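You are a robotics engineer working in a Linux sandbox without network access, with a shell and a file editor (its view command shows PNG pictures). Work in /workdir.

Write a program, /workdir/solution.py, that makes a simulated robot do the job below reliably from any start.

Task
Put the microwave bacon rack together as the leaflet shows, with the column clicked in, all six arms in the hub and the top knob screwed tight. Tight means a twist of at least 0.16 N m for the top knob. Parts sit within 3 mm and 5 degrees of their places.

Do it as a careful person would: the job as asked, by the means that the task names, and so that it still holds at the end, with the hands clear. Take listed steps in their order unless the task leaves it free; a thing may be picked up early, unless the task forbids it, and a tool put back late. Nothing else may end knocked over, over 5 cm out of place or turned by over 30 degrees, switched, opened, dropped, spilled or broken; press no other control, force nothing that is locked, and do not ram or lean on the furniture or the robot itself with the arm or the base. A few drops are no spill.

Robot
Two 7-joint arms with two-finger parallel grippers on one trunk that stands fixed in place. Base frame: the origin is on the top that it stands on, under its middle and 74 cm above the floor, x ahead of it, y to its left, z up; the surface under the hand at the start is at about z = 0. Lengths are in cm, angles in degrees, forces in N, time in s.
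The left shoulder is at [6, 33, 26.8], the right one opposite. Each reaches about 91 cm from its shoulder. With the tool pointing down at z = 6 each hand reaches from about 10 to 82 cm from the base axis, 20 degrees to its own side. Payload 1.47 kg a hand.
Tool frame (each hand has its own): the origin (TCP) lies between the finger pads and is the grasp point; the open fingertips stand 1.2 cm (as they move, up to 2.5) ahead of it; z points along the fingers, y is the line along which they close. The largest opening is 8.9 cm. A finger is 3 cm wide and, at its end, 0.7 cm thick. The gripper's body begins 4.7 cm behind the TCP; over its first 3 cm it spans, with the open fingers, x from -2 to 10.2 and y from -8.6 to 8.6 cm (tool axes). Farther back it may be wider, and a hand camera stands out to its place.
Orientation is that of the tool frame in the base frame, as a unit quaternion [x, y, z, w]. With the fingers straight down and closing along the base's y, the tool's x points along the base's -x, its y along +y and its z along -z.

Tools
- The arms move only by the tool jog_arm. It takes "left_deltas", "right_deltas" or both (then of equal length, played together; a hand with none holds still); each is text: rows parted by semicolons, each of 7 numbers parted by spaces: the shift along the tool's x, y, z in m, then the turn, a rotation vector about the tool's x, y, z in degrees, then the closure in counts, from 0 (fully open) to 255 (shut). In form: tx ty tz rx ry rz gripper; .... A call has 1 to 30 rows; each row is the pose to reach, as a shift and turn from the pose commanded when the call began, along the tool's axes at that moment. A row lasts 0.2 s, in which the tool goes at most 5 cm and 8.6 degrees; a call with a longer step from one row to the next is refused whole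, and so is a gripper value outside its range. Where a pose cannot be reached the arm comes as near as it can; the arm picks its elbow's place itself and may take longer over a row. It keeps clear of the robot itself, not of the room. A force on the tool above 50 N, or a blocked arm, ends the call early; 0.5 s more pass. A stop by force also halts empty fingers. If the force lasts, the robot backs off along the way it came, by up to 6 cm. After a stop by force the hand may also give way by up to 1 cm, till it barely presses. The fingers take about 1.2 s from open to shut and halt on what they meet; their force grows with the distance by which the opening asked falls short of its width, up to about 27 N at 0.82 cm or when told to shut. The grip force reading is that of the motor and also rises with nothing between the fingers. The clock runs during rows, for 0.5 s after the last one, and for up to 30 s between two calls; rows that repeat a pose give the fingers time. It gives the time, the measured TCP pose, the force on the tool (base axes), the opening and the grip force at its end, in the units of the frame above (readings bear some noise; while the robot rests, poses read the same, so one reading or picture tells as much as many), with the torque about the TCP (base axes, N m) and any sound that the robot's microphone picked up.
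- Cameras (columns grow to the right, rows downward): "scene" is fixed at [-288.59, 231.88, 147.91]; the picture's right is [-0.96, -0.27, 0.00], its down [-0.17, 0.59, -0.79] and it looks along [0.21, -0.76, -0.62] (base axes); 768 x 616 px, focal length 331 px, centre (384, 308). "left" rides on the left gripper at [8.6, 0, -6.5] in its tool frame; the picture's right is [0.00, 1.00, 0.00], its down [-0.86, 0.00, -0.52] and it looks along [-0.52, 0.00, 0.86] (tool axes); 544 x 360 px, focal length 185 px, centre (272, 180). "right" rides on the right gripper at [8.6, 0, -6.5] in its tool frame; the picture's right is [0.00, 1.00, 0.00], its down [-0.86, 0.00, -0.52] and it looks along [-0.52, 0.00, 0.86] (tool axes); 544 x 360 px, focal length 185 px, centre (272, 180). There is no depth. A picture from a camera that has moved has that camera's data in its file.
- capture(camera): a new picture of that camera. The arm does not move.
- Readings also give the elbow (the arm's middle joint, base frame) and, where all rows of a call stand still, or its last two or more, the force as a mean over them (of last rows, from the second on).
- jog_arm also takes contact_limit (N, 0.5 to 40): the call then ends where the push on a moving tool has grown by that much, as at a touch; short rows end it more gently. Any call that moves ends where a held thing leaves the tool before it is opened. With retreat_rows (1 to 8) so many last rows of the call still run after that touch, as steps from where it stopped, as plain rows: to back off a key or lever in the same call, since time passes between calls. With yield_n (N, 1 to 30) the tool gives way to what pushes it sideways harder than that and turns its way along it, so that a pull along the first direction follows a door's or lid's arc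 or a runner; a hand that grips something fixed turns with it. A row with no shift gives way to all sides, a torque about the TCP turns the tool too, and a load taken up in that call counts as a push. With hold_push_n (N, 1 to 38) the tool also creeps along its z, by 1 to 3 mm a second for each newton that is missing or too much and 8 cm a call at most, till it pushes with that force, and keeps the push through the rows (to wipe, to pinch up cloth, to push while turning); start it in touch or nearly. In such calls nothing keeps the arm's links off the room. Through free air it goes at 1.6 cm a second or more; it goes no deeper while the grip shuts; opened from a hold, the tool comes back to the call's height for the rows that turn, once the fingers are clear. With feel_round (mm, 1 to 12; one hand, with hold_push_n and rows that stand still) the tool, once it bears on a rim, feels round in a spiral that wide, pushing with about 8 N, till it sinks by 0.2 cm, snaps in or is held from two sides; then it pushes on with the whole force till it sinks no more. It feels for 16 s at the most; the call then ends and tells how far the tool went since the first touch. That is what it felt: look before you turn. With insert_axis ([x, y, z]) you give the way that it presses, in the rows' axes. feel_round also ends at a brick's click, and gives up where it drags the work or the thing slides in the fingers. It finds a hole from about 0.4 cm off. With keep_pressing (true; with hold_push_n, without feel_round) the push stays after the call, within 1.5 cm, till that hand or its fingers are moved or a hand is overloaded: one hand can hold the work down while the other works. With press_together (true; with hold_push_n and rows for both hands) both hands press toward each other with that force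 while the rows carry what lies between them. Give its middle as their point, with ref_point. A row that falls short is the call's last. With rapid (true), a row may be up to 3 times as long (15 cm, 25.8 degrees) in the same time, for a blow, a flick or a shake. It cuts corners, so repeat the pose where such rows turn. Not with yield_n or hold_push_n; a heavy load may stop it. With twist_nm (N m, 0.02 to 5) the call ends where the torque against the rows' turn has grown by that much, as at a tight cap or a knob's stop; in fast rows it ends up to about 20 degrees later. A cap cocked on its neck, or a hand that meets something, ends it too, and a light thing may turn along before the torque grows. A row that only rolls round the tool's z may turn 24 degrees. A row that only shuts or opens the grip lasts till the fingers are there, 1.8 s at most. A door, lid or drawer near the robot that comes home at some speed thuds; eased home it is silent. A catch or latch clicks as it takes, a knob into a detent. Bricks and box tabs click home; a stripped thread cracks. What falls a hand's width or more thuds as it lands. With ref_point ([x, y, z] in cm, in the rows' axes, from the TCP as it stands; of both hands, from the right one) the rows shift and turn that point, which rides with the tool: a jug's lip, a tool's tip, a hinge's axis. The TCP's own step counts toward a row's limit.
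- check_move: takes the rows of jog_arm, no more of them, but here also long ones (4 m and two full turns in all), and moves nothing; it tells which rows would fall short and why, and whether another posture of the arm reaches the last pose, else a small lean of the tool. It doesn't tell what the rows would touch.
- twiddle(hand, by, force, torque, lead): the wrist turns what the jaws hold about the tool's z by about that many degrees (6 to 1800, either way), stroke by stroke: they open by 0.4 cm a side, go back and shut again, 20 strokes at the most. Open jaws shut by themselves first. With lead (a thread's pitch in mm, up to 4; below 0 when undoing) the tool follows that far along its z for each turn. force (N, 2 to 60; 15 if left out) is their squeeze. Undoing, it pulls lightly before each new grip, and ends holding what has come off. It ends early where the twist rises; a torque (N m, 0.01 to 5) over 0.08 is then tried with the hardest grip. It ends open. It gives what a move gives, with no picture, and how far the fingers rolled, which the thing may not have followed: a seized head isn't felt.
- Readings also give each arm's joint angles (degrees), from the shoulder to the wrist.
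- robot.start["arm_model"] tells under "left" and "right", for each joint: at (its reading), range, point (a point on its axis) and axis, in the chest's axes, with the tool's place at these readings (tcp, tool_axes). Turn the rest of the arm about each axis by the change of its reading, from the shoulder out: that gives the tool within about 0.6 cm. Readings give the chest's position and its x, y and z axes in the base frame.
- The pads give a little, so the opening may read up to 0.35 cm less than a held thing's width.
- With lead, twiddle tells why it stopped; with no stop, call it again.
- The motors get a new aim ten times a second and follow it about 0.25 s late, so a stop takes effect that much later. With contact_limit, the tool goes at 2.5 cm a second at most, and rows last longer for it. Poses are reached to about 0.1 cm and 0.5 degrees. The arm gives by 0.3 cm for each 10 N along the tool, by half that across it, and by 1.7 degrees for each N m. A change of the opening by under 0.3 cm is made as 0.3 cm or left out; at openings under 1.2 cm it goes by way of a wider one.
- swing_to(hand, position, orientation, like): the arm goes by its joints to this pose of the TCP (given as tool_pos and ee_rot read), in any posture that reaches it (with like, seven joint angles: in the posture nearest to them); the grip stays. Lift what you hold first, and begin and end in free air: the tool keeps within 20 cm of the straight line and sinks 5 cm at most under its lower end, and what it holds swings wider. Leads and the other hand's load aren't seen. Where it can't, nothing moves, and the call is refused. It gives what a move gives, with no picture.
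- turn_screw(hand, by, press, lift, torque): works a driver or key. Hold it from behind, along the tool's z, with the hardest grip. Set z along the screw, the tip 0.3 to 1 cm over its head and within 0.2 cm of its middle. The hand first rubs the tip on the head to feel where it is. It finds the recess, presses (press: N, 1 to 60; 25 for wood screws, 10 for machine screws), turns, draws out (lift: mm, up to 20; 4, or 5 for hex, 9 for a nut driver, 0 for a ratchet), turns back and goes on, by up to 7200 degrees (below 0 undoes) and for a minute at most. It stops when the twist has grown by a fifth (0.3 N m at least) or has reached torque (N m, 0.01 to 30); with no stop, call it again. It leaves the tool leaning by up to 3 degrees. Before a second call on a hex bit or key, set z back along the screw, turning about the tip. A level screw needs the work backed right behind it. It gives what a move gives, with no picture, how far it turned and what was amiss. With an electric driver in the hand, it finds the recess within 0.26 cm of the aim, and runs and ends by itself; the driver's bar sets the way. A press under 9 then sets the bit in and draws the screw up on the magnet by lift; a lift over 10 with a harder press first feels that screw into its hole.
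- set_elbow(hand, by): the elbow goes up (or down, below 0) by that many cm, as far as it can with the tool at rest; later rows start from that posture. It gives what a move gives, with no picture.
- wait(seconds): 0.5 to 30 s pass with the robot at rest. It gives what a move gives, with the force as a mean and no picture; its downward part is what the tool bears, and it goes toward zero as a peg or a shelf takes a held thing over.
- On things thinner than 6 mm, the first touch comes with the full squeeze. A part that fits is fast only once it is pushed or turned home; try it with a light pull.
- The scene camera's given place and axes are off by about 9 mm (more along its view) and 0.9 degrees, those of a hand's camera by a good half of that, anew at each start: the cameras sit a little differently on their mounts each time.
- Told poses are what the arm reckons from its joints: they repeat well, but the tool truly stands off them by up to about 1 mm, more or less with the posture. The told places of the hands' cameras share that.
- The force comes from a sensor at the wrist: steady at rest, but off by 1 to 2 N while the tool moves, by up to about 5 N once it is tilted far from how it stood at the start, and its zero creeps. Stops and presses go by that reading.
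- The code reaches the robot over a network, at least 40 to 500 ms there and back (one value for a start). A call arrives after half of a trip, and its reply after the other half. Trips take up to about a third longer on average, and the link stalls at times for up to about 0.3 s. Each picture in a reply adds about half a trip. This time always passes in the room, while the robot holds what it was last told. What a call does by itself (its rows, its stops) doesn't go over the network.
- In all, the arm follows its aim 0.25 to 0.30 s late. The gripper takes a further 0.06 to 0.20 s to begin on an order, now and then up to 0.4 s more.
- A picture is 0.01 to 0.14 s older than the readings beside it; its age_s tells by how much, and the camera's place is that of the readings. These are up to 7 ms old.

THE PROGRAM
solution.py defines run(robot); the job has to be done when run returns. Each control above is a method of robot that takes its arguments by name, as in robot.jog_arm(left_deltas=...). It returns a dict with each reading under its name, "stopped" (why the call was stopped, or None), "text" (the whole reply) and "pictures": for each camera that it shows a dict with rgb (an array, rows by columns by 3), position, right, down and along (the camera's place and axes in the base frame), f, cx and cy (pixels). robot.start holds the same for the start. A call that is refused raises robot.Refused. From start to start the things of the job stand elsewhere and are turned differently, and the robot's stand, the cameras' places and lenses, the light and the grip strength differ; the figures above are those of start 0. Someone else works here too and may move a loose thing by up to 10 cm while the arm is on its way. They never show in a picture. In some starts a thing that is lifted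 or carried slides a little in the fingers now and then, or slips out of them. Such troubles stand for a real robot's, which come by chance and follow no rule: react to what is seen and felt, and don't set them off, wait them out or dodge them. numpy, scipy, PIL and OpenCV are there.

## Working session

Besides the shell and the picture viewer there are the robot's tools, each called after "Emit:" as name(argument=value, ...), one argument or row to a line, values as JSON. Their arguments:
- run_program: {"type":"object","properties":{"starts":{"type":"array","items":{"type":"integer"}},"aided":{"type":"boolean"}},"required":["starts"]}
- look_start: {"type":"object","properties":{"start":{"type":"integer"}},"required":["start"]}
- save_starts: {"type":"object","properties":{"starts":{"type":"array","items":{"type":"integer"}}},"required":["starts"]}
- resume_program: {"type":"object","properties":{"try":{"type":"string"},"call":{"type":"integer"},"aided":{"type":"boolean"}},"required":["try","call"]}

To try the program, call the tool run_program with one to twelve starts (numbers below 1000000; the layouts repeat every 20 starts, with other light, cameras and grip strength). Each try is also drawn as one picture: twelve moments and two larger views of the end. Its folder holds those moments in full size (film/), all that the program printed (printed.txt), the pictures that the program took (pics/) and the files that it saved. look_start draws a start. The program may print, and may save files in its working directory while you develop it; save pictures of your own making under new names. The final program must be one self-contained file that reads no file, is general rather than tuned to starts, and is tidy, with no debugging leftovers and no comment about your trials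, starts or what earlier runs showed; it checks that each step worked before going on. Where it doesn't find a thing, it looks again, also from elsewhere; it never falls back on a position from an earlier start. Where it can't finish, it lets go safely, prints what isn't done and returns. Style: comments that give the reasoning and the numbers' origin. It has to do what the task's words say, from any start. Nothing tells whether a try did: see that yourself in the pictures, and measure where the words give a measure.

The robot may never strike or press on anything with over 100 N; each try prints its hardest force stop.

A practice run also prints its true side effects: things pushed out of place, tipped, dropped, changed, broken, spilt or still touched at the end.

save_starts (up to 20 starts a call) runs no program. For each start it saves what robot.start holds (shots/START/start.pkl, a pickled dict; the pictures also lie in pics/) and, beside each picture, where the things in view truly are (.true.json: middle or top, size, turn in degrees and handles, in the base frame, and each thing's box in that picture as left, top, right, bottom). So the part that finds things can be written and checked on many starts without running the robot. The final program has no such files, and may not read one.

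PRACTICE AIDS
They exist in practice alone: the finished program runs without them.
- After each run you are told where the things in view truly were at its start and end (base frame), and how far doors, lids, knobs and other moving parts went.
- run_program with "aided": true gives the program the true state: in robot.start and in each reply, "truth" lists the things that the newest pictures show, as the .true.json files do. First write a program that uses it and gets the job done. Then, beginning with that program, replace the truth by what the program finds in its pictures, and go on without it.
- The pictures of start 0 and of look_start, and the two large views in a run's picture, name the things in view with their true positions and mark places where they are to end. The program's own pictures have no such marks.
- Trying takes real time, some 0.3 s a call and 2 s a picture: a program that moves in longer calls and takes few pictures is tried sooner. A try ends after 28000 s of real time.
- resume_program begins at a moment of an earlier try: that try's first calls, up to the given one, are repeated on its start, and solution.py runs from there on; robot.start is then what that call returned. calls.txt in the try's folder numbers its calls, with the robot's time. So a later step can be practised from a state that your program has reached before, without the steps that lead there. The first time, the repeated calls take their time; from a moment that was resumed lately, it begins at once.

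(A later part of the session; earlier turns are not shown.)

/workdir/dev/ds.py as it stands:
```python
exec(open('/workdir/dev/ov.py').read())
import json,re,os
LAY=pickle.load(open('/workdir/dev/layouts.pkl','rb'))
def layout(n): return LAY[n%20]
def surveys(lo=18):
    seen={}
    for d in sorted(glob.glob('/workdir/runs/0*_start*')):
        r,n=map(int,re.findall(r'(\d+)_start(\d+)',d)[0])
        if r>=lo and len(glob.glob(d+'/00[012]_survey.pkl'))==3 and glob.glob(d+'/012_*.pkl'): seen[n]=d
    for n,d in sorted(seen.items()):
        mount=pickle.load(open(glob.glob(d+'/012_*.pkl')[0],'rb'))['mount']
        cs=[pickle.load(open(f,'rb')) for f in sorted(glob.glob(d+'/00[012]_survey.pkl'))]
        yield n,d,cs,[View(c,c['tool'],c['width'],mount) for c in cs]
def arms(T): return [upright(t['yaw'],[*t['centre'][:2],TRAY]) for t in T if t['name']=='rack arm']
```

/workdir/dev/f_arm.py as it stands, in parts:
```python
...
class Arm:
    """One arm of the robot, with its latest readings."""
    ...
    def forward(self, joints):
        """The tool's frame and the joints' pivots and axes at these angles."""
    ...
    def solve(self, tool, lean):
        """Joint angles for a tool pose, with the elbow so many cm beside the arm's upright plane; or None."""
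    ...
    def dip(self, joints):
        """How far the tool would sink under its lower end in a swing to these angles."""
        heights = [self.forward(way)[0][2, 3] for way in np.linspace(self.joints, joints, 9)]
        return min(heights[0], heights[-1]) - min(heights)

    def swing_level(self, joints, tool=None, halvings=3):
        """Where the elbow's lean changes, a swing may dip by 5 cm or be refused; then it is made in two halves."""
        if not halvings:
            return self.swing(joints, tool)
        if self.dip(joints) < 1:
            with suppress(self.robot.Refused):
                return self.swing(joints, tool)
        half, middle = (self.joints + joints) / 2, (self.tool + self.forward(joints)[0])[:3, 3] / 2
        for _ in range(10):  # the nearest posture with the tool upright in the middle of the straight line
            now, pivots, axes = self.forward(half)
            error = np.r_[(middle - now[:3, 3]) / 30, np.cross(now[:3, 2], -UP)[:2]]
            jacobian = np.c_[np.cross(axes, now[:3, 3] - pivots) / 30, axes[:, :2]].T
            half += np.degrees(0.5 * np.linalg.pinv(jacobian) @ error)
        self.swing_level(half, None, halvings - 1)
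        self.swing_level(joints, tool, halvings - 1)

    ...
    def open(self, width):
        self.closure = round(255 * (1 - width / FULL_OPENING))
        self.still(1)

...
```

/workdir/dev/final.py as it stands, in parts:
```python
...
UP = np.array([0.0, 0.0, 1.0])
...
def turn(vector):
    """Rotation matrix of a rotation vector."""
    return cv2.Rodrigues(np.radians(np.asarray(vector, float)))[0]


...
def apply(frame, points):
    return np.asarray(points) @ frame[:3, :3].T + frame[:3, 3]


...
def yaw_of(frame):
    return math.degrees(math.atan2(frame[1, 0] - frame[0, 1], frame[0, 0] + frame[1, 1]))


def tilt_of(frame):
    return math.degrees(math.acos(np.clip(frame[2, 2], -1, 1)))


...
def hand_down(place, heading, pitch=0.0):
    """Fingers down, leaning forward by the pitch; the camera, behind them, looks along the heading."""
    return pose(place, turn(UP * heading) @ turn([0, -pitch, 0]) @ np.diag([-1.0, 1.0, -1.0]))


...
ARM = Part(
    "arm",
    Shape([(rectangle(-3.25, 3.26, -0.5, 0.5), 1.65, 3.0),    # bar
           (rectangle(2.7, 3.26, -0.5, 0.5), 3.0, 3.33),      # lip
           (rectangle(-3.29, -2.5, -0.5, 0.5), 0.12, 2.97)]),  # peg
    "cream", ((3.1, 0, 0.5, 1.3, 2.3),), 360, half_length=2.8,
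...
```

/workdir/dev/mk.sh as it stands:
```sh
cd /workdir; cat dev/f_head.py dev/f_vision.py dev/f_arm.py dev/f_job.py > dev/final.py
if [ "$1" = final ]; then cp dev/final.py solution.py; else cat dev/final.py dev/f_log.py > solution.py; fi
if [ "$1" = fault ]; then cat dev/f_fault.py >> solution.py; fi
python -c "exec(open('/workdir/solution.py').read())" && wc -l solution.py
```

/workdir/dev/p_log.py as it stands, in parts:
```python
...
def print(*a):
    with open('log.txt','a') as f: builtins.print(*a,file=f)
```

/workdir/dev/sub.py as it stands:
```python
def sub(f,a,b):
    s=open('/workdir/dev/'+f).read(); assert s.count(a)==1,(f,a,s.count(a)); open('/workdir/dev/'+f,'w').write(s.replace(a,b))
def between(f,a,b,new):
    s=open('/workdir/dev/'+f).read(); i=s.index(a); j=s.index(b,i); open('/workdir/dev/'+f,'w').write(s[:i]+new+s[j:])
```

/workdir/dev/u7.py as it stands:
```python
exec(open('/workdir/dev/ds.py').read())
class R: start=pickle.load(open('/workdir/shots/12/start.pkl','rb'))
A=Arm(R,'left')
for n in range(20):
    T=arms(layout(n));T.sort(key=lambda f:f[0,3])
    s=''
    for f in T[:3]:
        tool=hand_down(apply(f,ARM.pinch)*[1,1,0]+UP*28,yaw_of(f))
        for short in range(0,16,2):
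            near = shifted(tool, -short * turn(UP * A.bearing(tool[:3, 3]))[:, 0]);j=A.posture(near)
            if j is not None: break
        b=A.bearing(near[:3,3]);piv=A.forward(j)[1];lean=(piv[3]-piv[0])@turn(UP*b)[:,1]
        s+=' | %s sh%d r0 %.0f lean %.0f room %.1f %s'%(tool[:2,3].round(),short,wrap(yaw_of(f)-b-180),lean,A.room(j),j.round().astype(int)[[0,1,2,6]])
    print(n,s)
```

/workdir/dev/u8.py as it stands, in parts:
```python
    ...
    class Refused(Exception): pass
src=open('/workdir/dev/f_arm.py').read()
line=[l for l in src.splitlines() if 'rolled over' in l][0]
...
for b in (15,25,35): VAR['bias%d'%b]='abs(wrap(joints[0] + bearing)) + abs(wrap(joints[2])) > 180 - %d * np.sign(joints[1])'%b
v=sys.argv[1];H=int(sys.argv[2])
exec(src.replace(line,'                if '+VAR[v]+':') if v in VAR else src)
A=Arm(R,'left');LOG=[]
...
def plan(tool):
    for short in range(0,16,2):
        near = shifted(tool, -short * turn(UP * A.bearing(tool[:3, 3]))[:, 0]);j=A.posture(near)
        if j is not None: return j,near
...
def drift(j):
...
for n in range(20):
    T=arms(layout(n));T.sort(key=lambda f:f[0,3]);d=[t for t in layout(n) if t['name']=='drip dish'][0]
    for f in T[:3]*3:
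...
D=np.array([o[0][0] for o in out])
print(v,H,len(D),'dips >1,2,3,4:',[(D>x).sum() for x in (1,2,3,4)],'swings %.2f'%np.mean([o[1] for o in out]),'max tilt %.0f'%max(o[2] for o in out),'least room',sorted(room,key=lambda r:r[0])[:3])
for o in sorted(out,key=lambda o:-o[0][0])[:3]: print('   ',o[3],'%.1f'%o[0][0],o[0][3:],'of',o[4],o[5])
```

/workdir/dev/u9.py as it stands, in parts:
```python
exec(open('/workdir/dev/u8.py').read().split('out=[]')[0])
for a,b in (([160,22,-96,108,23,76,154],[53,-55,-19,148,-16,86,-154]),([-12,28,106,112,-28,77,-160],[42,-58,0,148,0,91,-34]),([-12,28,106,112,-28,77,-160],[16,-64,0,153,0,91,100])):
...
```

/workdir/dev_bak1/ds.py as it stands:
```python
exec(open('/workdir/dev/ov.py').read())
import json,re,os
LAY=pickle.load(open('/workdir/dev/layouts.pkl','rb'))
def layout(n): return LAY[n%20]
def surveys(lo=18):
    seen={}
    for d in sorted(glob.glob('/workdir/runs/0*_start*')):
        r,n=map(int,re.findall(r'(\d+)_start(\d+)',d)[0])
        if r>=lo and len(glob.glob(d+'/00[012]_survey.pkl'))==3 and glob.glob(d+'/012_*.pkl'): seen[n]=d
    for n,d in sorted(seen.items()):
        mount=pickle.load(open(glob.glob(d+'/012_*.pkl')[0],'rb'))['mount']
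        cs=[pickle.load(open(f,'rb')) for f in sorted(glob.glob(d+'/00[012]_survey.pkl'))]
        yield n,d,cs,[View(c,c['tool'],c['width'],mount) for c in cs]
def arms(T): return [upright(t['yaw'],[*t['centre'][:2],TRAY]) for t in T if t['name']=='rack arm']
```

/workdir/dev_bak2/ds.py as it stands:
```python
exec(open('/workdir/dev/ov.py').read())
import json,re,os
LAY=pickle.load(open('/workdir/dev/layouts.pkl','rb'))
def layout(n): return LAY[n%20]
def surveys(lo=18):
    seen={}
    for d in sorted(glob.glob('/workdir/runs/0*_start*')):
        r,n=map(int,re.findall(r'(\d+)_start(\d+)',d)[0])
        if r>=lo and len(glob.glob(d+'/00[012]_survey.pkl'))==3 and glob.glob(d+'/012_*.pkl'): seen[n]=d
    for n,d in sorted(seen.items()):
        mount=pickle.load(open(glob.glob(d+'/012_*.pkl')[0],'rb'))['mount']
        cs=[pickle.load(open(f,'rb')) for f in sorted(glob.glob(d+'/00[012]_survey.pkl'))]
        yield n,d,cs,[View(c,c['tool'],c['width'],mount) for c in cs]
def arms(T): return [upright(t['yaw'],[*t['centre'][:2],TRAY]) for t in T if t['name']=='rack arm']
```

```bash
cd /workdir; cat dev/f_job.py
```

```text
# ---------------------------------------------------------------- the job

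HIGH = 28      # TCP height for crossing the table: what hangs in the hand then clears the column's tip (20.8)
TOUCH = 4      # N; twice what the wrist's sensor is off while it moves
SLIDE = 0.8    # a part that stops less than this over its seat has only slid in the fingers; every rim lies higher
SURE = 0.35    # a fit under this is what chance edges give
TIGHT = 0.27   # N m: the 0.16 asked for, the thread's friction (0.03) and a margin for the sensor
# Places (x, y, heading) from which the camera, 30 cm up, takes in the table; then others, from other sides.
LOOKOUTS = (((33, 20, 180), (30, 42, 180), (28, -8, 200)),
            ((40, 48, 200), (40, 15, 160), (36, -14, 160), (28, 55, 250), (22, -16, 120)))


class Job:
    def __init__(self, robot):
        self.robot, self.arm, self.mount = robot, Arm(robot, "left"), MOUNT
        self.waiting = {}                      # part: frames at which such parts were last seen
        self.rack = None                       # the dish's frame
        self.placed = [(DISH, pose())]         # what the rack holds, with the frames in it
        self.twist = 0.0                       # the hub's turn on the column, where it has 6 degrees of play each way
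        self.held = self.grip = self.taken_at = None
        self.vacant = None                     # where the grate waited; from then on, room to set things down

    # -- getting about

    def check_grip(self):
        if self.held and self.arm.width < self.held.width - 0.5:
            part, self.held = self.held, None
            raise Lost(f"the {part.name} has left the fingers")

    def go(self, goal, **options):
        self.arm.move(goal, **options)
        if self.arm.stopped:
            self.arm.still(3)  # if a part has dropped out, the fingers need a moment to show it
        self.check_grip()
        if self.arm.miss(goal) > 1:
            raise Trouble(f"the hand stopped {self.arm.miss(goal):.1f} cm short of {goal[:3, 3].round(1)}")

    def rise(self):
        """Up to the crossing height. Beyond 64 cm the arm reaches that high only by drawing in."""
        arm = self.arm
        if arm.tool[2, 3] < HIGH - 1:
            beyond = max(0, arm.reach(arm.tool[:3, 3]) - 64)
            if beyond and arm.tool[2, 3] < 11:
                self.go(at_height(arm.tool, 11))
            self.go(shifted(at_height(arm.tool, HIGH), -beyond * turn(UP * arm.bearing(arm.tool[:3, 3]))[:, 0]))

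    def travel(self, goal):
        """Swings over to the goal, or as near as the arm reaches, in a posture with room to work in."""
        arm = self.arm
        self.rise()
        for short in range(0, 16, 2):
            near = shifted(goal, -short * turn(UP * arm.bearing(goal[:3, 3]))[:, 0])
            joints = arm.posture(near)
            if joints is not None:
                arm.swing_level(joints, near)
                return self.go(near)
        raise Trouble(f"the arm does not reach {goal[:3, 3].round(1)}")

    def look(self):
        picture = self.robot.capture(camera="left")["pictures"]["left"]
        view = View(picture, self.arm.tool, self.arm.width, self.mount)
        if self.held:
            view.blockers.append((self.held.shape, view.tool @ self.grip))
        return view

    def survey(self, lookouts):
        views = []
        for x, y, heading in lookouts:
            self.travel(hand_down([x, y, HIGH + 2 + (self.held is COLUMN) * 8], heading))
            views.append(self.look())
        return views

    def search(self, part, tried=()):
        """The frames of such parts on the table; places that were tried in vain count only in the second round."""
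        for number, lookouts in enumerate(2 * LOOKOUTS):
            frames = [frame for frame in find(self.survey(lookouts), part, (6 if part is ARM else 1) + len(tried))
                      if number > 1 or all(apart(frame, place) > 1.5 for place in tried)]
            if frames:
                return frames
        raise Trouble(f"no {part.name} is to be seen standing on the table")

    # -- the rack

    def members(self, wanted):
        return [(part.shape, upright(self.twist * (part in (HUB, ARM))) @ frame)
                for part, frame in self.placed if wanted(part.name)]

    def blockers(self, wanted):
        return [(shape, self.rack @ frame) for shape, frame in self.members(wanted)]

    def sight_rack(self, view, names, span):
        """Measures the rack by the parts named, with the others in the way; tells whether they were there."""
        known = view.blockers
        view.blockers = known + self.blockers(lambda name: name not in names)
        by_hub = names == ARM.meets
        frame, fit = measure([view], Group(self.members(lambda name: name in names)), self.rack, span,
                             about(8, 1) if by_hub else [0])
        view.blockers = known
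        if fit < SURE or apart(frame, self.rack) > 1:
            return False
        self.twist += by_hub * yaw_of(inverse(self.rack) @ frame)
        self.rack = upright(yaw_of(self.rack), frame[:3, 3])
        return True

    def sight_turn(self):
        """Measures the dish's turn from three sides: by its socket or, once that is filled, by all that it holds."""
        arm, place, slips = self.arm, self.rack[:3, 3], []
        empty = all(part in (DISH, GRATE) for part, _ in self.placed)
        shape = SOCKET if empty else Group(self.members(lambda name: True))
        period = 360 if any(part is ARM for part, _ in self.placed) else 60
        z = max(16, (6 if empty else 24) + (self.grip[2, 3] if self.held else 3))
        self.travel(hand_down(place + UP * max(z, HIGH), arm.easy_heading(place)))
        for side in (-80, 0, 80):  # the hand stands back, so that a held part does not hide the middle
            self.go(hand_down(place + UP * z, arm.easy_heading(place) + side) @ pose([-3 * bool(self.held), 0, 0]))
            view = self.look()
            dish, fit = measure([view], RIM, self.rack, 0.8)
            if fit > SURE:
                seen, _ = measure([view], shape, dish, 0.2, about(period / 2, 3))
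                seen, _ = refine([view], shape, seen, (0.3, 0.3, 0, 0, 0, 100))
                slips.append(yaw_of(inverse(self.rack) @ seen))
        if slips:  # else it has gone, which the next look for its place will show
            self.rack = self.rack @ upright(slips[0] + np.median(wrap(np.array(slips) - slips[0], period)))
            if self.placed[-1][0] is GRATE:  # from now on its spokes serve as the mark of the dish's turn
                self.placed[-1] = GRATE, self.sight_grate(view)

    def sight_grate(self, view):
        """The grate's frame in the rack."""
        view.blockers += self.blockers(lambda name: name != "grate")
        seen, _ = measure([view], GRATE.shape, self.rack @ dict(self.placed)[GRATE], 0.3, about(15, 1))
        return inverse(self.rack) @ seen

    def find_rack_again(self):
        self.rack = upright(yaw_of(self.rack), self.search(DISH)[0][:3, 3])
        if self.held is not GRATE:  # which hides the socket and fits at any turn
            self.sight_turn()

    def seat(self, part, pocket=0):
        return self.rack @ upright(60 * pocket + self.twist * (part is ARM)) @ pose(part.seat)

    # -- the steps

    def prepare(self):
        """Clears the right arm away, finds the parts and learns how the camera sits."""
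        right = Arm(self.robot, "right")
        right.swing([12, -10, 0, 110, 0, 60, -90])  # up over its own side first, then out
        right.swing([30, -10, 0, 40, 0, 60, -90])
        if right.stopped:
            raise Trouble("the right arm could not be moved out of the way")
        for lookouts in 2 * LOOKOUTS:
            views = self.survey(lookouts)
            (dish, score), = spot(views, DISH, 1)  # by colour alone: outlines don't fit until the mount is known
            if score > 0.3:
                self.rack = dish
                close = self.circle(dish)
                in_sight = [view for view in views if len(view.edges(RIM, dish)[0]) > 60]
                change, self.rack, fit = calibrate(close + in_sight, dish)
                if fit > 0.2:  # the arm's errors leave 0.4 or more; a dish moved between two pictures, under 0.1
                    self.mount = MOUNT @ change
                    for view in views:
                        view.camera = view.tool @ self.mount
                    self.waiting = {part: find(views, part, 6 if part is ARM else 1)
                                    for part in (GRATE, COLUMN, HUB, ARM, SHIELD, KNOB)}
                    return
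        raise Trouble("the dish is not to be seen")

    def circle(self, dish):
        """Pictures of the dish from all sides and from two heights, which tell the mount's shift from its tilt."""
        place, views = dish[:3, 3], []
        for z, side in ((HIGH, -120), (16, -120), (HIGH, 120), (16, 120), (16, 0)):
            goal = hand_down(place + UP * z, self.arm.easy_heading(place) + side)
            (self.travel if z == HIGH else self.go)(goal)
            views.append(self.look())
        return views

    def grasp(self, part, frame):
        """The tool's frame for taking a part."""
        arm, place = self.arm, apply(frame, part.pinch)
        heading = arm.easy_heading(place)
        if part is ARM:
            heading = yaw_of(frame)  # the camera then looks at the peg
        if part is COLUMN:
            heading += wrap(yaw_of(frame) + 30 - heading, 60)  # the pads on two flats
        # Low down, the elbow can't fold enough to bring the wrist within 23.5 cm of the shoulder: the hand leans.
        # The grate is also set down low, so it needs the lean there too.
        reach = min(arm.reach(place), arm.reach(self.rack[:3, 3]) if part is GRATE else math.inf)
        lean = max(0, 23.5 - reach) / WRIST * (place[2] < 8)
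        tool = hand_down(place + UP * 1.5 * lean, heading, math.degrees(math.asin(lean)))  # a tip's corner dips by 1.5
        return shifted(tool, -PINCH * tool[:3, 2])

    def approach(self, part, frame):
        """Closes in on a part, looking again at each stage; gives its frame and the last picture."""
        high = True
        for _ in range(6):
            goal = self.grasp(part, frame)
            if high:
                self.travel(at_height(goal, max(HIGH, frame[2, 3] + 12)))
                self.arm.open(part.opening)
            else:
                self.go(shifted(goal, UP * (8 if part is COLUMN else 5)))  # the tips just over the part
            view = self.look()
            seen, fit = measure([view], part.shape, frame, 3, all_yaws(part))
            if not view.shows(part, seen, fit):
                raise Lost(f"the {part.name} is no longer at {frame[:2, 3].round(1)}")
            if not high:
                seen = facing([view], seen)[0] if part is ARM else seen
                if apart(self.grasp(part, seen), goal) < 0.5:
                    return seen, view
            high, frame = abs(wrap(yaw_of(seen) - yaw_of(frame))) > 90, seen  # to turn round, the hand goes up again
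        raise Lost(f"the {part.name} does not keep its place")

    def close_on(self, part, frame):
        """From just over a part, down round it; then the fingers shut."""
        goal = self.grasp(part, frame)
        self.go(shifted(goal, UP * 0.3), contact_limit=2 * TOUCH, rest=0)
        self.arm.settle(goal)
        self.arm.shut()

    def take(self, part, frame):
        """Grips a part and measures how it sits in the fingers."""
        arm = self.arm
        frame, above = self.approach(part, frame)
        self.close_on(part, frame)
        if part is COLUMN:
            self.square_up()
        if abs(arm.width - part.width) > 0.4:
            arm.open(part.opening)
            raise Lost(f"the fingers did not close on the {part.name}")
        # The pads have centred the part and turned its flats to them; it still stands at its known height.
        if part in (ARM, COLUMN):
            frame = frame @ upright(wrap(heading_of(arm.tool) + 30 * (part is COLUMN) - yaw_of(frame), 60))
        view = self.look()
        seen, _ = measure([view], part.shape, frame, 0.3, about(5, 1) if part in (GRATE, HUB) else [0])
        if part is ARM:  # in one view, an error in the hand's height (up to 3 mm) looks like a shift along the arm
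            both, _ = refine([above, view], ARM.shape, frame, (0.5, 0.5, 0.5, 0, 0, 0))
            seen = both @ pose([0, (inverse(both) @ seen)[1, 3], 0])
        self.held, self.grip, self.taken_at = part, inverse(arm.tool) @ seen, arm.tool

    def square_up(self):
        """The column's hexagon is too faint to give its turn well; held on its corners, it reads too wide."""
        arm, way = self.arm, 1
        for _ in range(4):
            before = arm.width
            if not COLUMN.width + 0.05 < before < 1.8:
                break
            arm.open(2.4)
            off = 30 - math.degrees(math.acos(min(1, before / (COLUMN.width / math.cos(math.pi / 6)))))
            arm.roll(way * min(off, 15), 5)
            arm.shut()
            way *= -1 if arm.width > before - 0.02 else 1

    def aim(self, part, pocket, held):
        """The tool's frame with the held part in its seat; of the part's like turns, the easiest for the wrist."""
        seat = self.seat(part, pocket)
        if part is not ARM:
            wanted = wrap(self.arm.easy_heading(seat[:3, 3]) - heading_of(seat @ inverse(held)))
            seat = seat @ upright(wanted - (wrap(wanted, part.period) if part.period else 0))
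        return seat @ inverse(held)

    def look_past(self, part, span):
        """One picture of both the held part and the rack: the part's frame in the tool's, or None if the rack has gone."""
        view = self.look()
        view.blockers.pop()
        held = in_hand(view, part, self.grip)
        view.blockers.append((part.shape, view.tool @ held))
        return held if self.sight_rack(view, part.meets, span) else None

    def line_up(self, part, pocket):
        """Brings the held part just over its seat and gives the tool's frame for it seated."""
        for _ in range(3):
            goal = self.aim(part, pocket, self.grip)
            self.travel(at_height(goal, max(HIGH, goal[2, 3] + part.lead + 3)))
            held = self.look_past(part, 3)
            if held is not None:
                self.go(shifted(self.aim(part, pocket, held), UP * (part.lead + 1.2)))
                held = self.look_past(part, 0.4)
            if held is not None:
                goal = self.aim(part, pocket, held)
                self.arm.settle(shifted(goal, UP * (part.lead + 0.3)))
                return goal
            self.find_rack_again()
        raise Trouble("the rack is not to be made out")

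    def lower(self, goal):
        """Down at 1 cm a second; gives the height left. Where a chamfer pushes the part aside, the hand follows."""
        arm, zero = self.arm, self.arm.force
< truncated lines 286-287 >
...[2, 3] - SLIDE), step=0.2, rest=0, contact_limit=TOUCH)
            self.check_grip()
            if arm.tool[2, 3] < goal[2, 3] + 0.3:
                break
            arm.press(1.5 * TOUCH, 4)
            *aside, push = arm.force - zero
            if math.hypot(*aside) > 1:
                arm.move(shifted(arm.tool, 0.07 * np.r_[aside, 0] / math.hypot(*aside)))
            elif push > TOUCH:
                break
        return arm.tool[2, 3] - goal[2, 3]

    def insert(self, part, pocket):
        """Tells whether the held part has gone home."""
        arm = self.arm
        for attempt in range(4):
            goal = self.line_up(part, pocket)
            zero, arm.clicked = arm.force[2], False
            left = self.lower(goal)
            if attempt and left > SLIDE:  # a second look did not help either
                arm.press(2 * TOUCH, 5, feel_round=3)
                arm.unload(zero)
                left = self.lower(goal)
            home = -0.65 < left < SLIDE  # if it sinks deeper, there is nothing under it
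            if home and part is COLUMN:
                for newtons in (24, 30, 36):  # push fits take up to 30 N
                    if not arm.clicked:
                        arm.press(newtons, 8)
                home = arm.clicked
            arm.unload(zero)
            if home:
                return True
            self.go(at_height(arm.tool, goal[2, 3] + part.lead + 1.2))
            if part in (COLUMN, HUB):  # their hexagons may be turned against their seats
                self.sight_turn()
        return False

    def release(self):
        part, self.held = self.held, None
        self.arm.open(part.opening)
        self.go(self.arm.tool @ pose([0, 0, -6]))

    def put_back(self):
        self.travel(at_height(self.taken_at, HIGH))
        self.go(shifted(self.taken_at, UP * 4))
        self.lower(self.taken_at)
        self.release()

    def face_seat(self, part, pocket, side=0):
        self.travel(at_height(self.aim(part, pocket, self.grip), HIGH + 2) @ upright(side))

    def inspect(self, part, pocket):
        """The part's frame on the line over its seat and its height there; or None twice if it is not there."""
        view = self.look()
        if not (part is not ARM and self.sight_rack(view, ("dish",), 0.6) or self.sight_rack(view, part.meets, 0.6)):
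            self.find_rack_again()
            self.face_seat(part, pocket)
            view = self.look()
            self.sight_rack(view, part.meets, 0.6)
        view.blockers += self.blockers(lambda name: name == "column")
        seat = self.seat(part, pocket) @ (DROOP if part is ARM else pose())
        yaws = about(8, 1) if part in (GRATE, HUB) else [0]
        frame = scan([view], part.shape, turned(seat, yaws), grid([0], [0], np.arange(-0.1, part.lead + 0.3, 0.05)))
        frame, fit = refine([view], part.shape, frame, (0.1, 0.1, 0.4, 0, 0, 3 * (len(yaws) > 1)))
        return (frame, frame[2, 3] - seat[2, 3]) if view.shows(part, frame, fit) else (None, None)

    def regrip(self, part, frame):
        """Grips a part that stands in the rack."""
        self.go(shifted(self.grasp(part, frame), UP * 6))
        self.arm.open(part.opening)
        self.close_on(part, frame)

    def confirm(self, part, pocket):
        """The frame of a part that was let go (None if it is not on the rack), and whether it is seated."""
        arm = self.arm
        for side in (60, -60, 0) if part is ARM else (0, 60, -60):  # end on, an arm's height is hard to read
            if side:
                self.face_seat(part, pocket, side)
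            frame, height = self.inspect(part, pocket)
            if frame is None:
                continue
            seated = arm.clicked if part is COLUMN else height < 0.3  # seen from above, a column's height is vague
            if seated or part is COLUMN or part is not ARM and height > SLIDE:
                return frame, seated
            self.regrip(part, frame)  # it has entered its seat; pulling an arm out again would lift the hub along
            zero = arm.force[2]
            arm.press(2 * TOUCH, 6)
            arm.unload(zero)
            arm.open(part.opening)
        if frame is None:
            return None, False
        raise Trouble(f"the {part.name} stays {height:.1f} cm over its seat")

    def stand_up(self, part, frame, attempt):
        """Picks up a fallen part and sets it down on the tray, with the hand laid over to undo its tilt.

        The hand lies level at the column's height, and over by 70 degrees at a small part's. It may
        lean 25 degrees the other way to begin with; a hub rights itself from what is then left.
        """
        arm, tilt, long = self.arm, tilt_of(frame), part is TOPPLED[COLUMN]
        over = min(tilt, 90 if long else 70)
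        # What blocks the fingers may leave room at the column's thin end, or with the hand leaning aside.
        pinch = apply(frame, (0, 0, 17 if attempt % 2 or tilt < 45 else 11.5) if long else part.pinch)
        roll = (0, 12, -12)[attempt // 2]
        # The part's top points to the camera's side, which comes uppermost. Else the camera keeps off the rack.
        x, y, _ = -frame[:3, 2] if long or 20 < tilt < 160 else self.rack[:3, 3] - pinch
        tool = hand_down(pinch, math.degrees(math.atan2(y, x)), min(tilt - over, 25))
        tool = tool @ pose(rotation=turn([roll, 0, 0])) @ pose([0, 0, -PINCH])
        self.travel(at_height(tool, HIGH))
        arm.open(part.opening)
        arm.move(tool, step=1, rest=0, contact_limit=2 * TOUCH)
        if arm.miss(tool) < 0.6:  # else the tips are not past the part's middle
            arm.closure = 255
            arm.still(8, yield_n=2 * TOUCH)  # a finger may meet a tray's rim first
        if arm.stopped or not 1 < arm.width < part.width + 0.4:
            arm.open(part.opening)
            raise Lost(f"the fingers did not close on the {part.name}")
        self.held, self.grip, self.taken_at = replace(part, width=arm.width), inverse(arm.tool) @ frame, arm.tool
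        self.go(shifted(arm.tool, 3 * (frame[:3, 2] if tilt < 45 else UP)))  # straight out of a holder
        heading = arm.bearing(self.vacant) + 80  # the wrist then lies to the left, away from rack and leaflet
        goal = hand_down(self.vacant, heading, -over)
        goal = shifted(goal, UP * (TRAY - part.shape.lowest(goal @ self.grip)))
        self.travel(at_height(hand_down(self.vacant, heading), HIGH))
        self.go(at_height(goal, HIGH))
        self.go(shifted(goal, UP * 2))
        zero = arm.force[2]
        self.lower(goal)
        arm.unload(zero)
        self.release()
        self.go(at_height(arm.tool, HIGH))
        self.go(hand_down(arm.tool[:3, 3], heading))

    def recover(self, part, near):
        """Sees to it that a part that has dropped near a place stands upright and clear of the rack."""
        places = [near]
        for attempt in range(6):
            frame = find_fallen(self.survey(sum(LOOKOUTS, ())), TOPPLED[part], places)
            # The column stands by itself only within 3 degrees; the others show a tilt less well.
            if frame is None or tilt_of(frame) < (2 if part is COLUMN else 8) and apart(frame, self.rack) > 11:
                return
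            with suppress(Lost):
                self.stand_up(TOPPLED[part], frame, attempt)
            places.append(self.arm.tool[:3, 3])

    def fit(self, part, pocket=0):
        """Fetches a part and seats it; one that has got away is looked for, one that sits high is seated anew."""
        frame, tried = self.waiting[part].pop(0) if self.waiting[part] else None, []
        for _ in range(8):
            if frame is None:
                frame, *self.waiting[part] = self.search(part, tried)
            try:
                self.take(part, frame)
            except (Trouble, self.robot.Refused):  # it has gone, or the hand does not get to it
                frame, tried = None, tried + [frame]
                continue
            try:
                dropped_at = None
                if not self.insert(part, pocket):
                    self.put_back()  # it may sit badly in the fingers, so it is taken anew
                    continue
                self.release()
            except Lost:  # it has slipped out, perhaps into its seat
                dropped_at = self.arm.tool[:3, 3]
                self.arm.open(part.opening)
                self.face_seat(part, pocket)
            frame, seated = self.confirm(part, pocket)
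            if frame is None and part in TOPPLED:
                self.recover(part, self.rack[:3, 3] if dropped_at is None else dropped_at)
            if seated:
                in_rack = inverse(self.rack) @ frame
                if part is GRATE:
                    self.vacant = self.taken_at[:3, 3]
                if part is HUB:
                    self.twist = wrap(yaw_of(in_rack), 60)
                nominal = upright(60 * pocket) @ pose(part.seat) @ (DROOP if part is ARM else pose())
                self.placed.append((part, in_rack if part is GRATE else nominal))
                return
        raise Trouble(f"the {part.name} keeps getting away or does not go home")

    def centre_hub(self):
        """Putting the arms in turns the hub within its play; 3.5 degrees would shift an arm's middle by 3 mm."""
        arm = self.arm
        for attempt in range(4):
            place = self.rack[:3, 3]
            self.travel(hand_down(place + UP * HIGH, arm.easy_heading(place)))
            view = self.look()
            if not self.sight_rack(view, ARM.meets, 3):
                self.find_rack_again()
                continue
            for part, frame in self.placed:
                if part is ARM:
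                    coloured, area = view.paint(ARM, self.rack @ upright(self.twist) @ frame)
                    if coloured < 0.4 * area:
                        raise Trouble("an arm has come out of the hub")
            # The dish may have been turned too. The grate's spokes show that, if only to 2 degrees.
            slip = yaw_of(inverse(dict(self.placed)[GRATE]) @ self.sight_grate(view))
            if abs(slip) > 2.5:
                self.rack, self.twist = self.rack @ upright(slip), self.twist - slip
            if abs(self.twist) < 0.8 + 0.4 * attempt:
                return
            pocket = round(wrap(arm.easy_heading(place) - yaw_of(self.rack)) / 60)
            self.turn_hub(self.seat(ARM, pocket) @ DROOP)
        raise Trouble(f"the hub stays turned by {self.twist:.0f} degrees")

    def turn_hub(self, handle):
        arm = self.arm
        self.regrip(ARM, handle)
        arm.settle(self.rack @ upright(-self.twist) @ inverse(self.rack) @ arm.tool)
        arm.open(ARM.opening)
        self.twist = 0.0

    def sight_knob(self):
        place = self.rack[:3, 3]
        self.travel(hand_down(place + UP * 30, self.arm.easy_heading(place)))
        view = self.look()
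        if not self.sight_rack(view, KNOB.meets, 3):
            self.find_rack_again()
            return None
        frame = scan([view], KNOB.shape, [self.seat(KNOB)], grid([0], [0], np.arange(-1.2, 0.6, 0.05)))
        frame, fit = refine([view], KNOB.shape, frame, (0.05, 0.05, 0.4, 0, 0, 0))
        if fit < SURE:
            raise Trouble("the knob has come off the column")
        return frame

    def stroke(self, z, sense, step):
        """Grips the knob at this height and turns it by 300 degrees or till it resists; tells whether it is tight.

        The push of 12 N keeps the dish from turning along and lets the hand follow the thread.
        """
        arm, place = self.arm, self.rack[:3, 3]
        start = hand_down(place + UP * z, arm.easy_heading(place) + 150 * sense)
        for part_way in (0, 150 * sense):  # by way of the middle, as the wrist can't go round the back
            self.go(hand_down(place + UP * max(z, min(arm.tool[2, 3], z + 6)), arm.easy_heading(place) + part_way), rest=0)
        arm.settle(start)
        zero = arm.force[2]
        arm.shut()
        if abs(arm.width - KNOB.width) > 0.4:
            arm.open(KNOB.opening)
            raise Trouble("the fingers did not close on the knob")
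        arm.still(3, hold_push_n=12)
        idle = arm.torque[2]
        arm.roll(300 * sense, step, hold_push_n=12, **({"twist_nm": 0.12} if sense > 0 else {}))
        if arm.stopped and sense > 0:
            for _ in range(20):  # it stiffens by about 0.05 N m in each of these steps
                if arm.torque[2] - idle > TIGHT:
                    break
                arm.roll(4, 2, hold_push_n=12)
        tight = arm.torque[2] - idle > TIGHT
        arm.unload(zero)
        arm.open(KNOB.opening)
        return tight

    def tighten(self):
        grip_height = KNOB.pinch[2] + PINCH + 0.05
        for _ in range(4):
            knob = self.sight_knob()
            if knob is None:
                continue
            z = min(knob[2, 3], KNOB.seat[2]) + grip_height
            bottom = KNOB.seat[2] - THREAD + grip_height
            for _ in range(10):
                near_end = z < bottom + 0.25  # slower then, as the stop comes 0.25 s late
                tight = self.stroke(z, 1, 12 if near_end else 23)
                if tight:
                    break
                z = max(bottom, z - LEAD * 300 / 360)
            knob = self.sight_knob()
            if tight and knob is not None:
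                if knob[2, 3] < KNOB.seat[2] - THREAD + 0.35:
                    return
                for _ in range(2):  # tight but high: it has run on askew, so it is undone and started anew
                    self.stroke(z, -1, 12)
        raise Trouble("the knob does not come tight on the shield")

    def withdraw(self):
        """Leaves nothing in the hand and the hand clear; a part still held goes back to where it was taken."""
        if self.held:
            self.put_back()
        self.rise()


def run(robot):
    job = Job(robot)
    steps = [("finding the parts", job.prepare)]
    steps += [("the grate", partial(job.fit, GRATE)), ("measuring the socket", job.sight_turn)]
    steps += [(f"the {part.name}", partial(job.fit, part)) for part in (COLUMN, HUB)]
    # Opposite pockets follow each other, as the loose hub would tip under arms on one side.
    steps += [(f"arm {k + 1}", partial(job.fit, ARM, pocket)) for k, pocket in enumerate((0, 3, 1, 4, 2, 5))]
    steps += [("centring the hub", job.centre_hub)]
    steps += [(f"the {part.name}", partial(job.fit, part)) for part in (SHIELD, KNOB)]
    steps += [("tightening the knob", job.tighten)]
    try:
        while steps:
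            steps[0][1]()
            steps.pop(0)
        print("The rack is together and the knob is tight.")
    except (Trouble, robot.Refused) as trouble:
        print(f"Stopped: {trouble}. Not done: {', '.join(name for name, _ in steps)}.")
    try:
        job.withdraw()
    except (Trouble, robot.Refused) as trouble:
        print(f"The hand could not be taken clear: {trouble}.")
```

```bash
cd /workdir; export OMP_NUM_THREADS=1 OPENBLAS_NUM_THREADS=1; python dev/u7.py; time python dev/u8.py cur 3
```

```text
0  | [ 24. -18.] sh0 r0 161 lean -4 room 13.0 [106  16 -42 154] | [ 28. -18.] sh0 r0 157 lean -0 room 9.6 [ 66  15   0 157] | [ 32. -18.] sh0 r0 154 lean 0 room 13.3 [ 63  19   0 154]
1  | [ 17. -20.] sh0 r0 178 lean 16 room 14.7 [  19   48   91 -152] | [ 21. -20.] sh0 r0 173 lean -8 room 8.3 [124  24 -62 159] | [ 25. -19.] sh0 r0 169 lean -8 room 12.5 [118  25 -61 154]
2  | [ 23. -16.] sh0 r0 157 lean -0 room 10.2 [ 71   8   0 157] | [ 27. -16.] sh0 r0 153 lean -0 room 14.2 [ 67  11   0 153] | [ 31. -17.] sh0 r0 149 lean -0 room 17.8 [ 63  16   0 149]
3  | [ 18. -19.] sh0 r0 175 lean 16 room 11.8 [  15   46   91 -155] | [ 22. -19.] sh0 r0 171 lean -8 room 11.0 [124  24 -64 156] | [ 26. -18.] sh0 r0 167 lean -8 room 15.2 [118  25 -62 152]
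4  | [ 23. -17.] sh0 r0 166 lean -8 room 15.2 [129  22 -69 152] | [ 27. -17.] sh0 r0 162 lean -4 room 12.2 [103  16 -42 155] | [ 31. -16.] sh0 r0 158 lean -0 room 8.8 [ 63  15   0 158]
5  | [ 14. -14.] sh0 r0 176 lean -12 room 5.7 [-15 -27  82 155] | [ 17. -13.] sh0 r0 171 lean -8 room 10.0 [-18 -17  86 157] | [ 21. -13.] sh0 r0 166 lean -8 room 14.7 [-28 -18  90 152]
6  | [ 21. -18.] sh0 r0 172 lean -8 room 9.5 [132  21 -69 157] | [ 25. -17.] sh0 r0 168 lean -8 room 13.9 [125  22 -67 153] | [ 29. -16.] sh0 r0 164 lean -4 room 10.8 [100  16 -40 156]
7  | [ 21. -12.] sh0 r0 149 lean 0 room 18.4 [ 72   0   0 149] | [ 25. -13.] sh0 r0 145 lean 0 room 22.3 [ 68   4   0 145] | [ 29. -14.] sh0 r0 141 lean -0 room 25.9 [ 64   9   0 141]
8  | [ 19. -22.] sh0 r0 174 lean 16 room 12.0 [  22   53   92 -155] | [ 23. -21.] sh0 r0 170 lean -8 room 12.1 [117  28 -58 155] | [ 27. -21.] sh0 r0 167 lean -8 room 15.2 [111  29 -57 152]
9  | [ 18. -18.] sh0 r0 163 lean -4 room 11.7 [118  14 -47 155] | [ 22. -19.] sh0 r0 158 lean -0 room 8.6 [ 72  12   0 158] | [ 26. -19.] sh0 r0 155 lean -0 room 12.4 [ 69  16   0 155]
10  | [ 17. -17.] sh0 r0 162 lean -4 room 12.3 [131  11 -58 155] | [ 21. -17.] sh0 r0 158 lean -0 room 9.3 [ 74   9   0 158] | [ 25. -18.] sh0 r0 154 lean -0 room 13.3 [ 70  13   0 154]
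11  | [ 17. -22.] sh0 r0 167 lean -8 room 8.1 [125  27 -59 152] | [ 21. -22.] sh0 r0 163 lean -4 room 11.8 [101  21 -33 155] | [ 25. -22.] sh0 r0 159 lean 0 room 8.1 [ 71  21   0 159]
12  | [ 18. -22.] sh0 r0 178 lean 16 room 16.1 [  23   52   92 -151] | [ 22. -21.] sh0 r0 174 lean 16 room 12.1 [  19   53   92 -155] | [ 25. -20.] sh0 r0 170 lean -8 room 12.0 [113  28 -58 155]
13  | [ 22. -19.] sh0 r0 162 lean -4 room 12.4 [107  16 -40 155] | [ 26. -19.] sh0 r0 158 lean 0 room 9.0 [ 69  16   0 158] | [ 30. -19.] sh0 r0 154 lean 0 room 12.7 [ 65  19   0 154]
14  | [ 24. -21.] sh0 r0 163 lean -4 room 11.1 [ 98  21 -33 156] | [ 28. -21.] sh0 r0 160 lean -4 room 14.9 [ 92  24 -31 152] | [ 32. -21.] sh0 r0 156 lean 0 room 11.0 [ 64  25   0 156]
15  | [ 23. -29.] sh0 r0 175 lean -8 room 7.9 [104  58 -78 154] | [ 27. -29.] sh0 r0 171 lean -4 room 5.8 [ 88  45 -37 161] | [ 31. -28.] sh0 r0 168 lean -4 room 10.7 [ 86  50 -46 156]
16  | [ 22. -15.] sh0 r0 167 lean -8 room 12.3 [143  19 -81 152] | [ 26. -14.] sh0 r0 162 lean -4 room 12.0 [119  11 -57 155] | [ 30. -14.] sh0 r0 158 lean -0 room 8.9 [ 63   9   0 158]
17  | [ 17. -26.] sh0 r0 175 lean 12 room 6.9 [  36   49   78 -160] | [ 21. -26.] sh0 r0 172 lean -8 room 9.2 [110  37 -55 155] | [ 25. -25.] sh0 r0 168 lean -8 room 12.4 [105  40 -56 151]
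18  | [ 23. -15.] sh0 r0 152 lean -0 room 15.0 [ 71   7   0 152] | [ 27. -16.] sh0 r0 148 lean -0 room 18.9 [ 67  11   0 148] | [ 31. -17.] sh0 r0 145 lean -0 room 22.3 [ 64  15   0 145]
19  | [ 17. -18.] sh0 r0 167 lean -8 room 9.8 [139  21 -71 153] | [ 21. -18.] sh0 r0 163 lean -4 room 11.1 [114  14 -45 156] | [ 25. -18.] sh0 r0 159 lean -4 room 15.2 [104  16 -40 152]
cur 3 2160 dips >1,2,3,4: [np.int64(68), np.int64(13), np.int64(12), np.int64(8)] swings 1.72 max tilt 31 least room [(np.float64(13.283475846750889), 15, array([ 88.,  45., -37.,  49.,  25.,  92., 162.])), (np.float64(13.492490426306745), 15, array([ 88.,  45., -37.,  49.,  25.,  92., 162.])), (np.float64(13.866483397061302), 15, array([ 88.,  45., -37.,  49.,  25.,  92., 161.]))]
    1 7.8 (array([-68.,   7., 141., 115.,  -5.,  71., -98.]), array([  4., -25.,  52., 122.,  20.,  74., -84.])) of [  19.   48.   91.   89.  -48.   91. -153.] [ 20. -39.  -0. 142.  -0.  77. -61.]
    1 5.8 (array([ -39.,   14.,  112.,  113.,  -13.,   72., -115.]), array([  -8.,  -28.,   59.,  121.,   25.,   76., -102.])) of [  16.   49.   91.   88.  -49.   92. -155.] [ 20. -39.  -0. 142.  -0.  77. -61.]
    1 5.7 (array([ -38.,   13.,  113.,  113.,  -12.,   72., -129.]), array([  -7.,  -28.,   60.,  120.,   25.,   76., -123.])) of [  19.   48.   91.   89.  -48.   91. -153.] [  20.  -31.    0.  137.   -0.   74. -121.]
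real	0m36.022s
user	0m35.968s
sys	0m0.032s
```

```bash
cd /workdir; export OMP_NUM_THREADS=1 OPENBLAS_NUM_THREADS=1
cat > dev/u10.py <<'E'
exec(open('/workdir/dev/u8.py').read().split('out=[]')[0].replace("v=sys.argv[1]","v='cur';Wxy=float(sys.argv[1])"))
def swing(j,tool=None):
    F=[A.forward(w) for w in np.linspace(A.joints,j,9)];W=[f[0] for f in F]
    a,b=W[0][:3,3],W[-1][:3,3]
    def dl(p,a,b):
        t=np.clip((p-a)@(b-a)/max(1e-9,(b-a)@(b-a)),0,1);return np.linalg.norm(p-a-t*(b-a))
    LOG.append((A.dip(j),min(w[2,3] for w in W),max(180-tilt_of(w) for w in W),A.joints.round(),np.round(j),max(dl(w[:3,3],a,b) for w in W),max(dl(w[:3,3],*END) for w in W),min(np.linalg.norm(w[:2,3]) for w in W),min(w[0,3] for w in W)))
    A.joints=np.array(j,float);A.tool=A.forward(A.joints)[0]
A.swing=swing
def swing_level(self, joints, tool=None, halvings=3):
    if not halvings or self.dip(joints) < 1:
        return self.swing(joints, tool)
    half, middle = (self.joints + joints) / 2, (self.tool + self.forward(joints)[0])[:3, 3] / 2
    w=np.array([Wxy,Wxy,1,1,1])
    for _ in range(10):
        now, pivots, axes = self.forward(half)
        error = np.r_[(middle - now[:3, 3]) / 30, np.cross(now[:3, 2], -UP)[:2]]*w
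        J = (np.c_[np.cross(axes, now[:3, 3] - pivots) / 30, axes[:, :2]]*w).T
        half += np.degrees(0.5 * np.linalg.solve(J.T@J+0.02*np.eye(7),J.T@error))
    self.swing_level(half, None, halvings - 1)
    self.swing_level(joints, tool, halvings - 1)
Arm.swing_level=swing_level
def trip(a,b):
    global END
    LOG.clear();A.joints=a.copy();A.tool=A.forward(a)[0];END=(A.tool[:3,3],A.forward(b)[0][:3,3]);A.swing_level(b,None,H)
    return max(LOG,key=lambda e:e[0]),len(LOG),max(e[2] for e in LOG),max(e[5] for e in LOG),max(e[6] for e in LOG),min(e[7] for e in LOG),min(e[8] for e in LOG)
out=[];rng=np.random.default_rng(0)
for n in range(20):
    T=arms(layout(n));T.sort(key=lambda f:f[0,3]);d=[t for t in layout(n) if t['name']=='drip dish'][0]
    for f in T[:3]*2:
        j,near=plan(hand_down(apply(f,ARM.pinch)*[1,1,0]+UP*28,yaw_of(f)+rng.normal(0,.7)))
        for k in range(6):
            y=d['yaw']+60*k;r,_=plan(hand_down(np.array([*d['centre'][:2],28])+3.5*turn(UP*y)[:,0],y))
            out.append((*trip(drift(j),r),n,j.round(),r.round()));out.append((*trip(r,j),n,r.round(),j.round()))
D=np.array([o[0][0] for o in out])
print(Wxy,H,len(D),'dips >1,2,3,4:',[int((D>x).sum()) for x in (1,2,3,4)],'swings %.2f'%np.mean([o[1] for o in out]),'max tilt %.0f'%max(o[2] for o in out),'leg dev %.1f'%max(o[3] for o in out),'trip dev %.1f'%max(o[4] for o in out),'min r %.1f'%min(o[5] for o in out),'min x %.1f'%min(o[6] for o in out))
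for o in sorted(out,key=lambda o:-o[0][0])[:2]: print('   ',o[7],'%.1f'%o[0][0],o[0][3:5],'of',o[8],o[9])
for o in sorted(out,key=lambda o:-o[4])[:2]: print('  dev ',o[7],'%.1f'%o[4],'of',o[8],o[9])
E
(python dev/u10.py 0 3; python dev/u10.py 0.1 3) > /tmp/a.txt & (python dev/u10.py 0.3 3; python dev/u10.py 1 3) > /tmp/b.txt; wait; cat /tmp/a.txt /tmp/b.txt
```

```text
0.0 3 1440 dips >1,2,3,4: [0, 0, 0, 0] swings 1.53 max tilt 33 leg dev 15.7 trip dev 23.5 min r 17.5 min x 5.8
    3 1.0 (array([ 20.,  28.,  73.,  92., -28.,  80., -85.]), array([ 24.,  10.,  50., 100.,  -8.,  73., -16.])) of [  15.   46.   91.   91.  -46.   90. -155.] [ 32. -34.   0. 139.   0.  75. 130.]
    16 1.0 (array([110.,   3., -58., 107.,   3.,  72.,  98.]), array([143.,  19., -81., 102.,  19.,  75., 153.])) of [ 13. -56.  -0. 150.  -0.  86. -70.] [143.  19. -81. 102.  19.  75. 153.]
  dev  15 23.5 of [104.  58. -78.  50.  58. 102. 152.] [ 49. -24.   0. 131.  -0.  72. 145.]
  dev  17 19.2 of [105.  40. -56.  68.  32.  88. 151.] [ 55. -40.   0. 143.   0.  77. 133.]
0.1 3 1440 dips >1,2,3,4: [0, 0, 0, 0] swings 1.63 max tilt 33 leg dev 15.7 trip dev 15.7 min r 18.8 min x 13.6
    6 1.0 (array([125.,  22., -66.,  94.,  21.,  77., 153.]), array([103.,   1., -43., 107.,   1.,  72., 101.])) of [125.  22. -67.  94.  21.  77. 153.] [ 13. -35.  -0. 140.  -0.  75. -57.]
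    1 1.0 (array([127.,  27., -67.,  90.,  25.,  79., 157.]), array([107.,   4., -42., 105.,   3.,  72., 102.])) of [124.  24. -62.  90.  22.  78. 159.] [ 20. -39.  -0. 142.  -0.  77. -61.]
  dev  15 15.7 of [104.  58. -78.  50.  58. 102. 152.] [ 48. -36.  -0. 140.  -0.  76.  24.]
  dev  15 15.6 of [104.  58. -78.  50.  58. 102. 154.] [ 48. -36.  -0. 140.  -0.  76.  24.]
0.3 3 1440 dips >1,2,3,4: [28, 5, 0, 0] swings 1.67 max tilt 33 leg dev 15.7 trip dev 15.7 min r 17.9 min x 13.6
    1 2.3 (array([ -12.,   12.,   89.,  107.,  -13.,   74., -120.]), array([   0.,  -18.,   58.,  118.,   16.,   73., -110.])) of [  19.   48.   91.   89.  -48.   91. -153.] [ 20. -39.  -0. 142.  -0.  77. -61.]
    12 2.1 (array([ -5.,  12.,  85., 106., -13.,  73., -98.]), array([ 10., -17.,  55., 118.,  15.,  73., -76.])) of [  23.   52.   92.   84.  -52.   95. -151.] [ 42. -60.  -0. 152.  -0.  88.  24.]
  dev  15 15.7 of [104.  58. -78.  50.  58. 102. 152.] [ 48. -36.  -0. 140.  -0.  76.  24.]
  dev  15 15.6 of [104.  58. -78.  50.  58. 102. 154.] [ 48. -36.  -0. 140.  -0.  76.  24.]
1.0 3 1440 dips >1,2,3,4: [46, 5, 5, 2] swings 1.67 max tilt 33 leg dev 15.7 trip dev 15.7 min r 17.8 min x 13.6
    1 5.2 (array([ -30.,   14.,  107.,  111.,  -14.,   74., -116.]), array([  -2.,  -27.,   57.,  121.,   23.,   76., -106.])) of [  19.   48.   91.   89.  -48.   91. -153.] [ 20. -39.  -0. 142.  -0.  77. -61.]
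    1 4.1 (array([ -30.,   14.,  103.,  111.,  -14.,   73., -135.]), array([  -8.,  -23.,   60.,  119.,   21.,   75., -132.])) of [  16.   49.   91.   88.  -49.   92. -155.] [  20.  -31.    0.  137.   -0.   74. -121.]
  dev  15 15.7 of [104.  58. -78.  50.  58. 102. 152.] [ 48. -36.  -0. 140.  -0.  76.  24.]
  dev  15 15.6 of [104.  58. -78.  50.  58. 102. 154.] [ 48. -36.  -0. 140.  -0.  76.  24.]
```

```bash
cd /workdir; export OMP_NUM_THREADS=1 OPENBLAS_NUM_THREADS=1
python - <<'E'
exec(open('dev/sub.py').read())
sub('f_arm.py','''        for _ in range(10):  # the nearest posture with the tool upright in the middle of the straight line
            now, pivots, axes = self.forward(half)
            error = np.r_[(middle - now[:3, 3]) / 30, np.cross(now[:3, 2], -UP)[:2]]
            jacobian = np.c_[np.cross(axes, now[:3, 3] - pivots) / 30, axes[:, :2]].T
            half += np.degrees(0.5 * np.linalg.pinv(jacobian) @ error)
''','''        # The nearest posture with the tool upright at the middle's height. Its place counts a tenth as much:
        # holding to that would spin the shoulder round where the upper arm passes the vertical.
        scale = np.array([300, 300, 30])
        for _ in range(10):
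            now, pivots, axes = self.forward(half)
            error = np.r_[(middle - now[:3, 3]) / scale, np.cross(now[:3, 2], -UP)[:2]]
            jacobian = np.c_[np.cross(axes, now[:3, 3] - pivots) / scale, axes[:, :2]].T
            half += np.degrees(0.5 * np.linalg.solve(jacobian.T @ jacobian + 0.02 * np.eye(7), jacobian.T @ error))
''')
E
sh dev/mk.sh; python dev/u8.py cur 3
```

```text
1470 solution.py
cur 3 2160 dips >1,2,3,4: [np.int64(0), np.int64(0), np.int64(0), np.int64(0)] swings 1.70 max tilt 31 least room [(np.float64(13.283475846750889), 15, array([ 88.,  45., -37.,  49.,  25.,  92., 162.])), (np.float64(13.492490426306745), 15, array([ 88.,  45., -37.,  49.,  25.,  92., 162.])), (np.float64(13.866483397061302), 15, array([ 88.,  45., -37.,  49.,  25.,  92., 161.]))]
    16 1.0 (array([123.,  13., -62., 100.,  12.,  74., 154.]), array([100.,  -9., -37., 116.,  -5.,  71.,  97.])) of [119.  11. -57. 100.  10.  74. 155.] [ 13. -56.  -0. 150.  -0.  86. -70.]
    3 1.0 (array([120.,  27., -66.,  90.,  25.,  80., 152.]), array([  68.,  -38.,  -33.,  136.,  -20.,   78., -156.])) of [118.  25. -62.  90.  22.  79. 154.] [  68.  -38.  -33.  136.  -20.   78. -156.]
    1 1.0 (array([127.,  27., -67.,  90.,  25.,  79., 157.]), array([107.,   4., -42., 105.,   3.,  72., 102.])) of [124.  24. -62.  90.  22.  78. 159.] [ 20. -39.  -0. 142.  -0.  77. -61.]
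```

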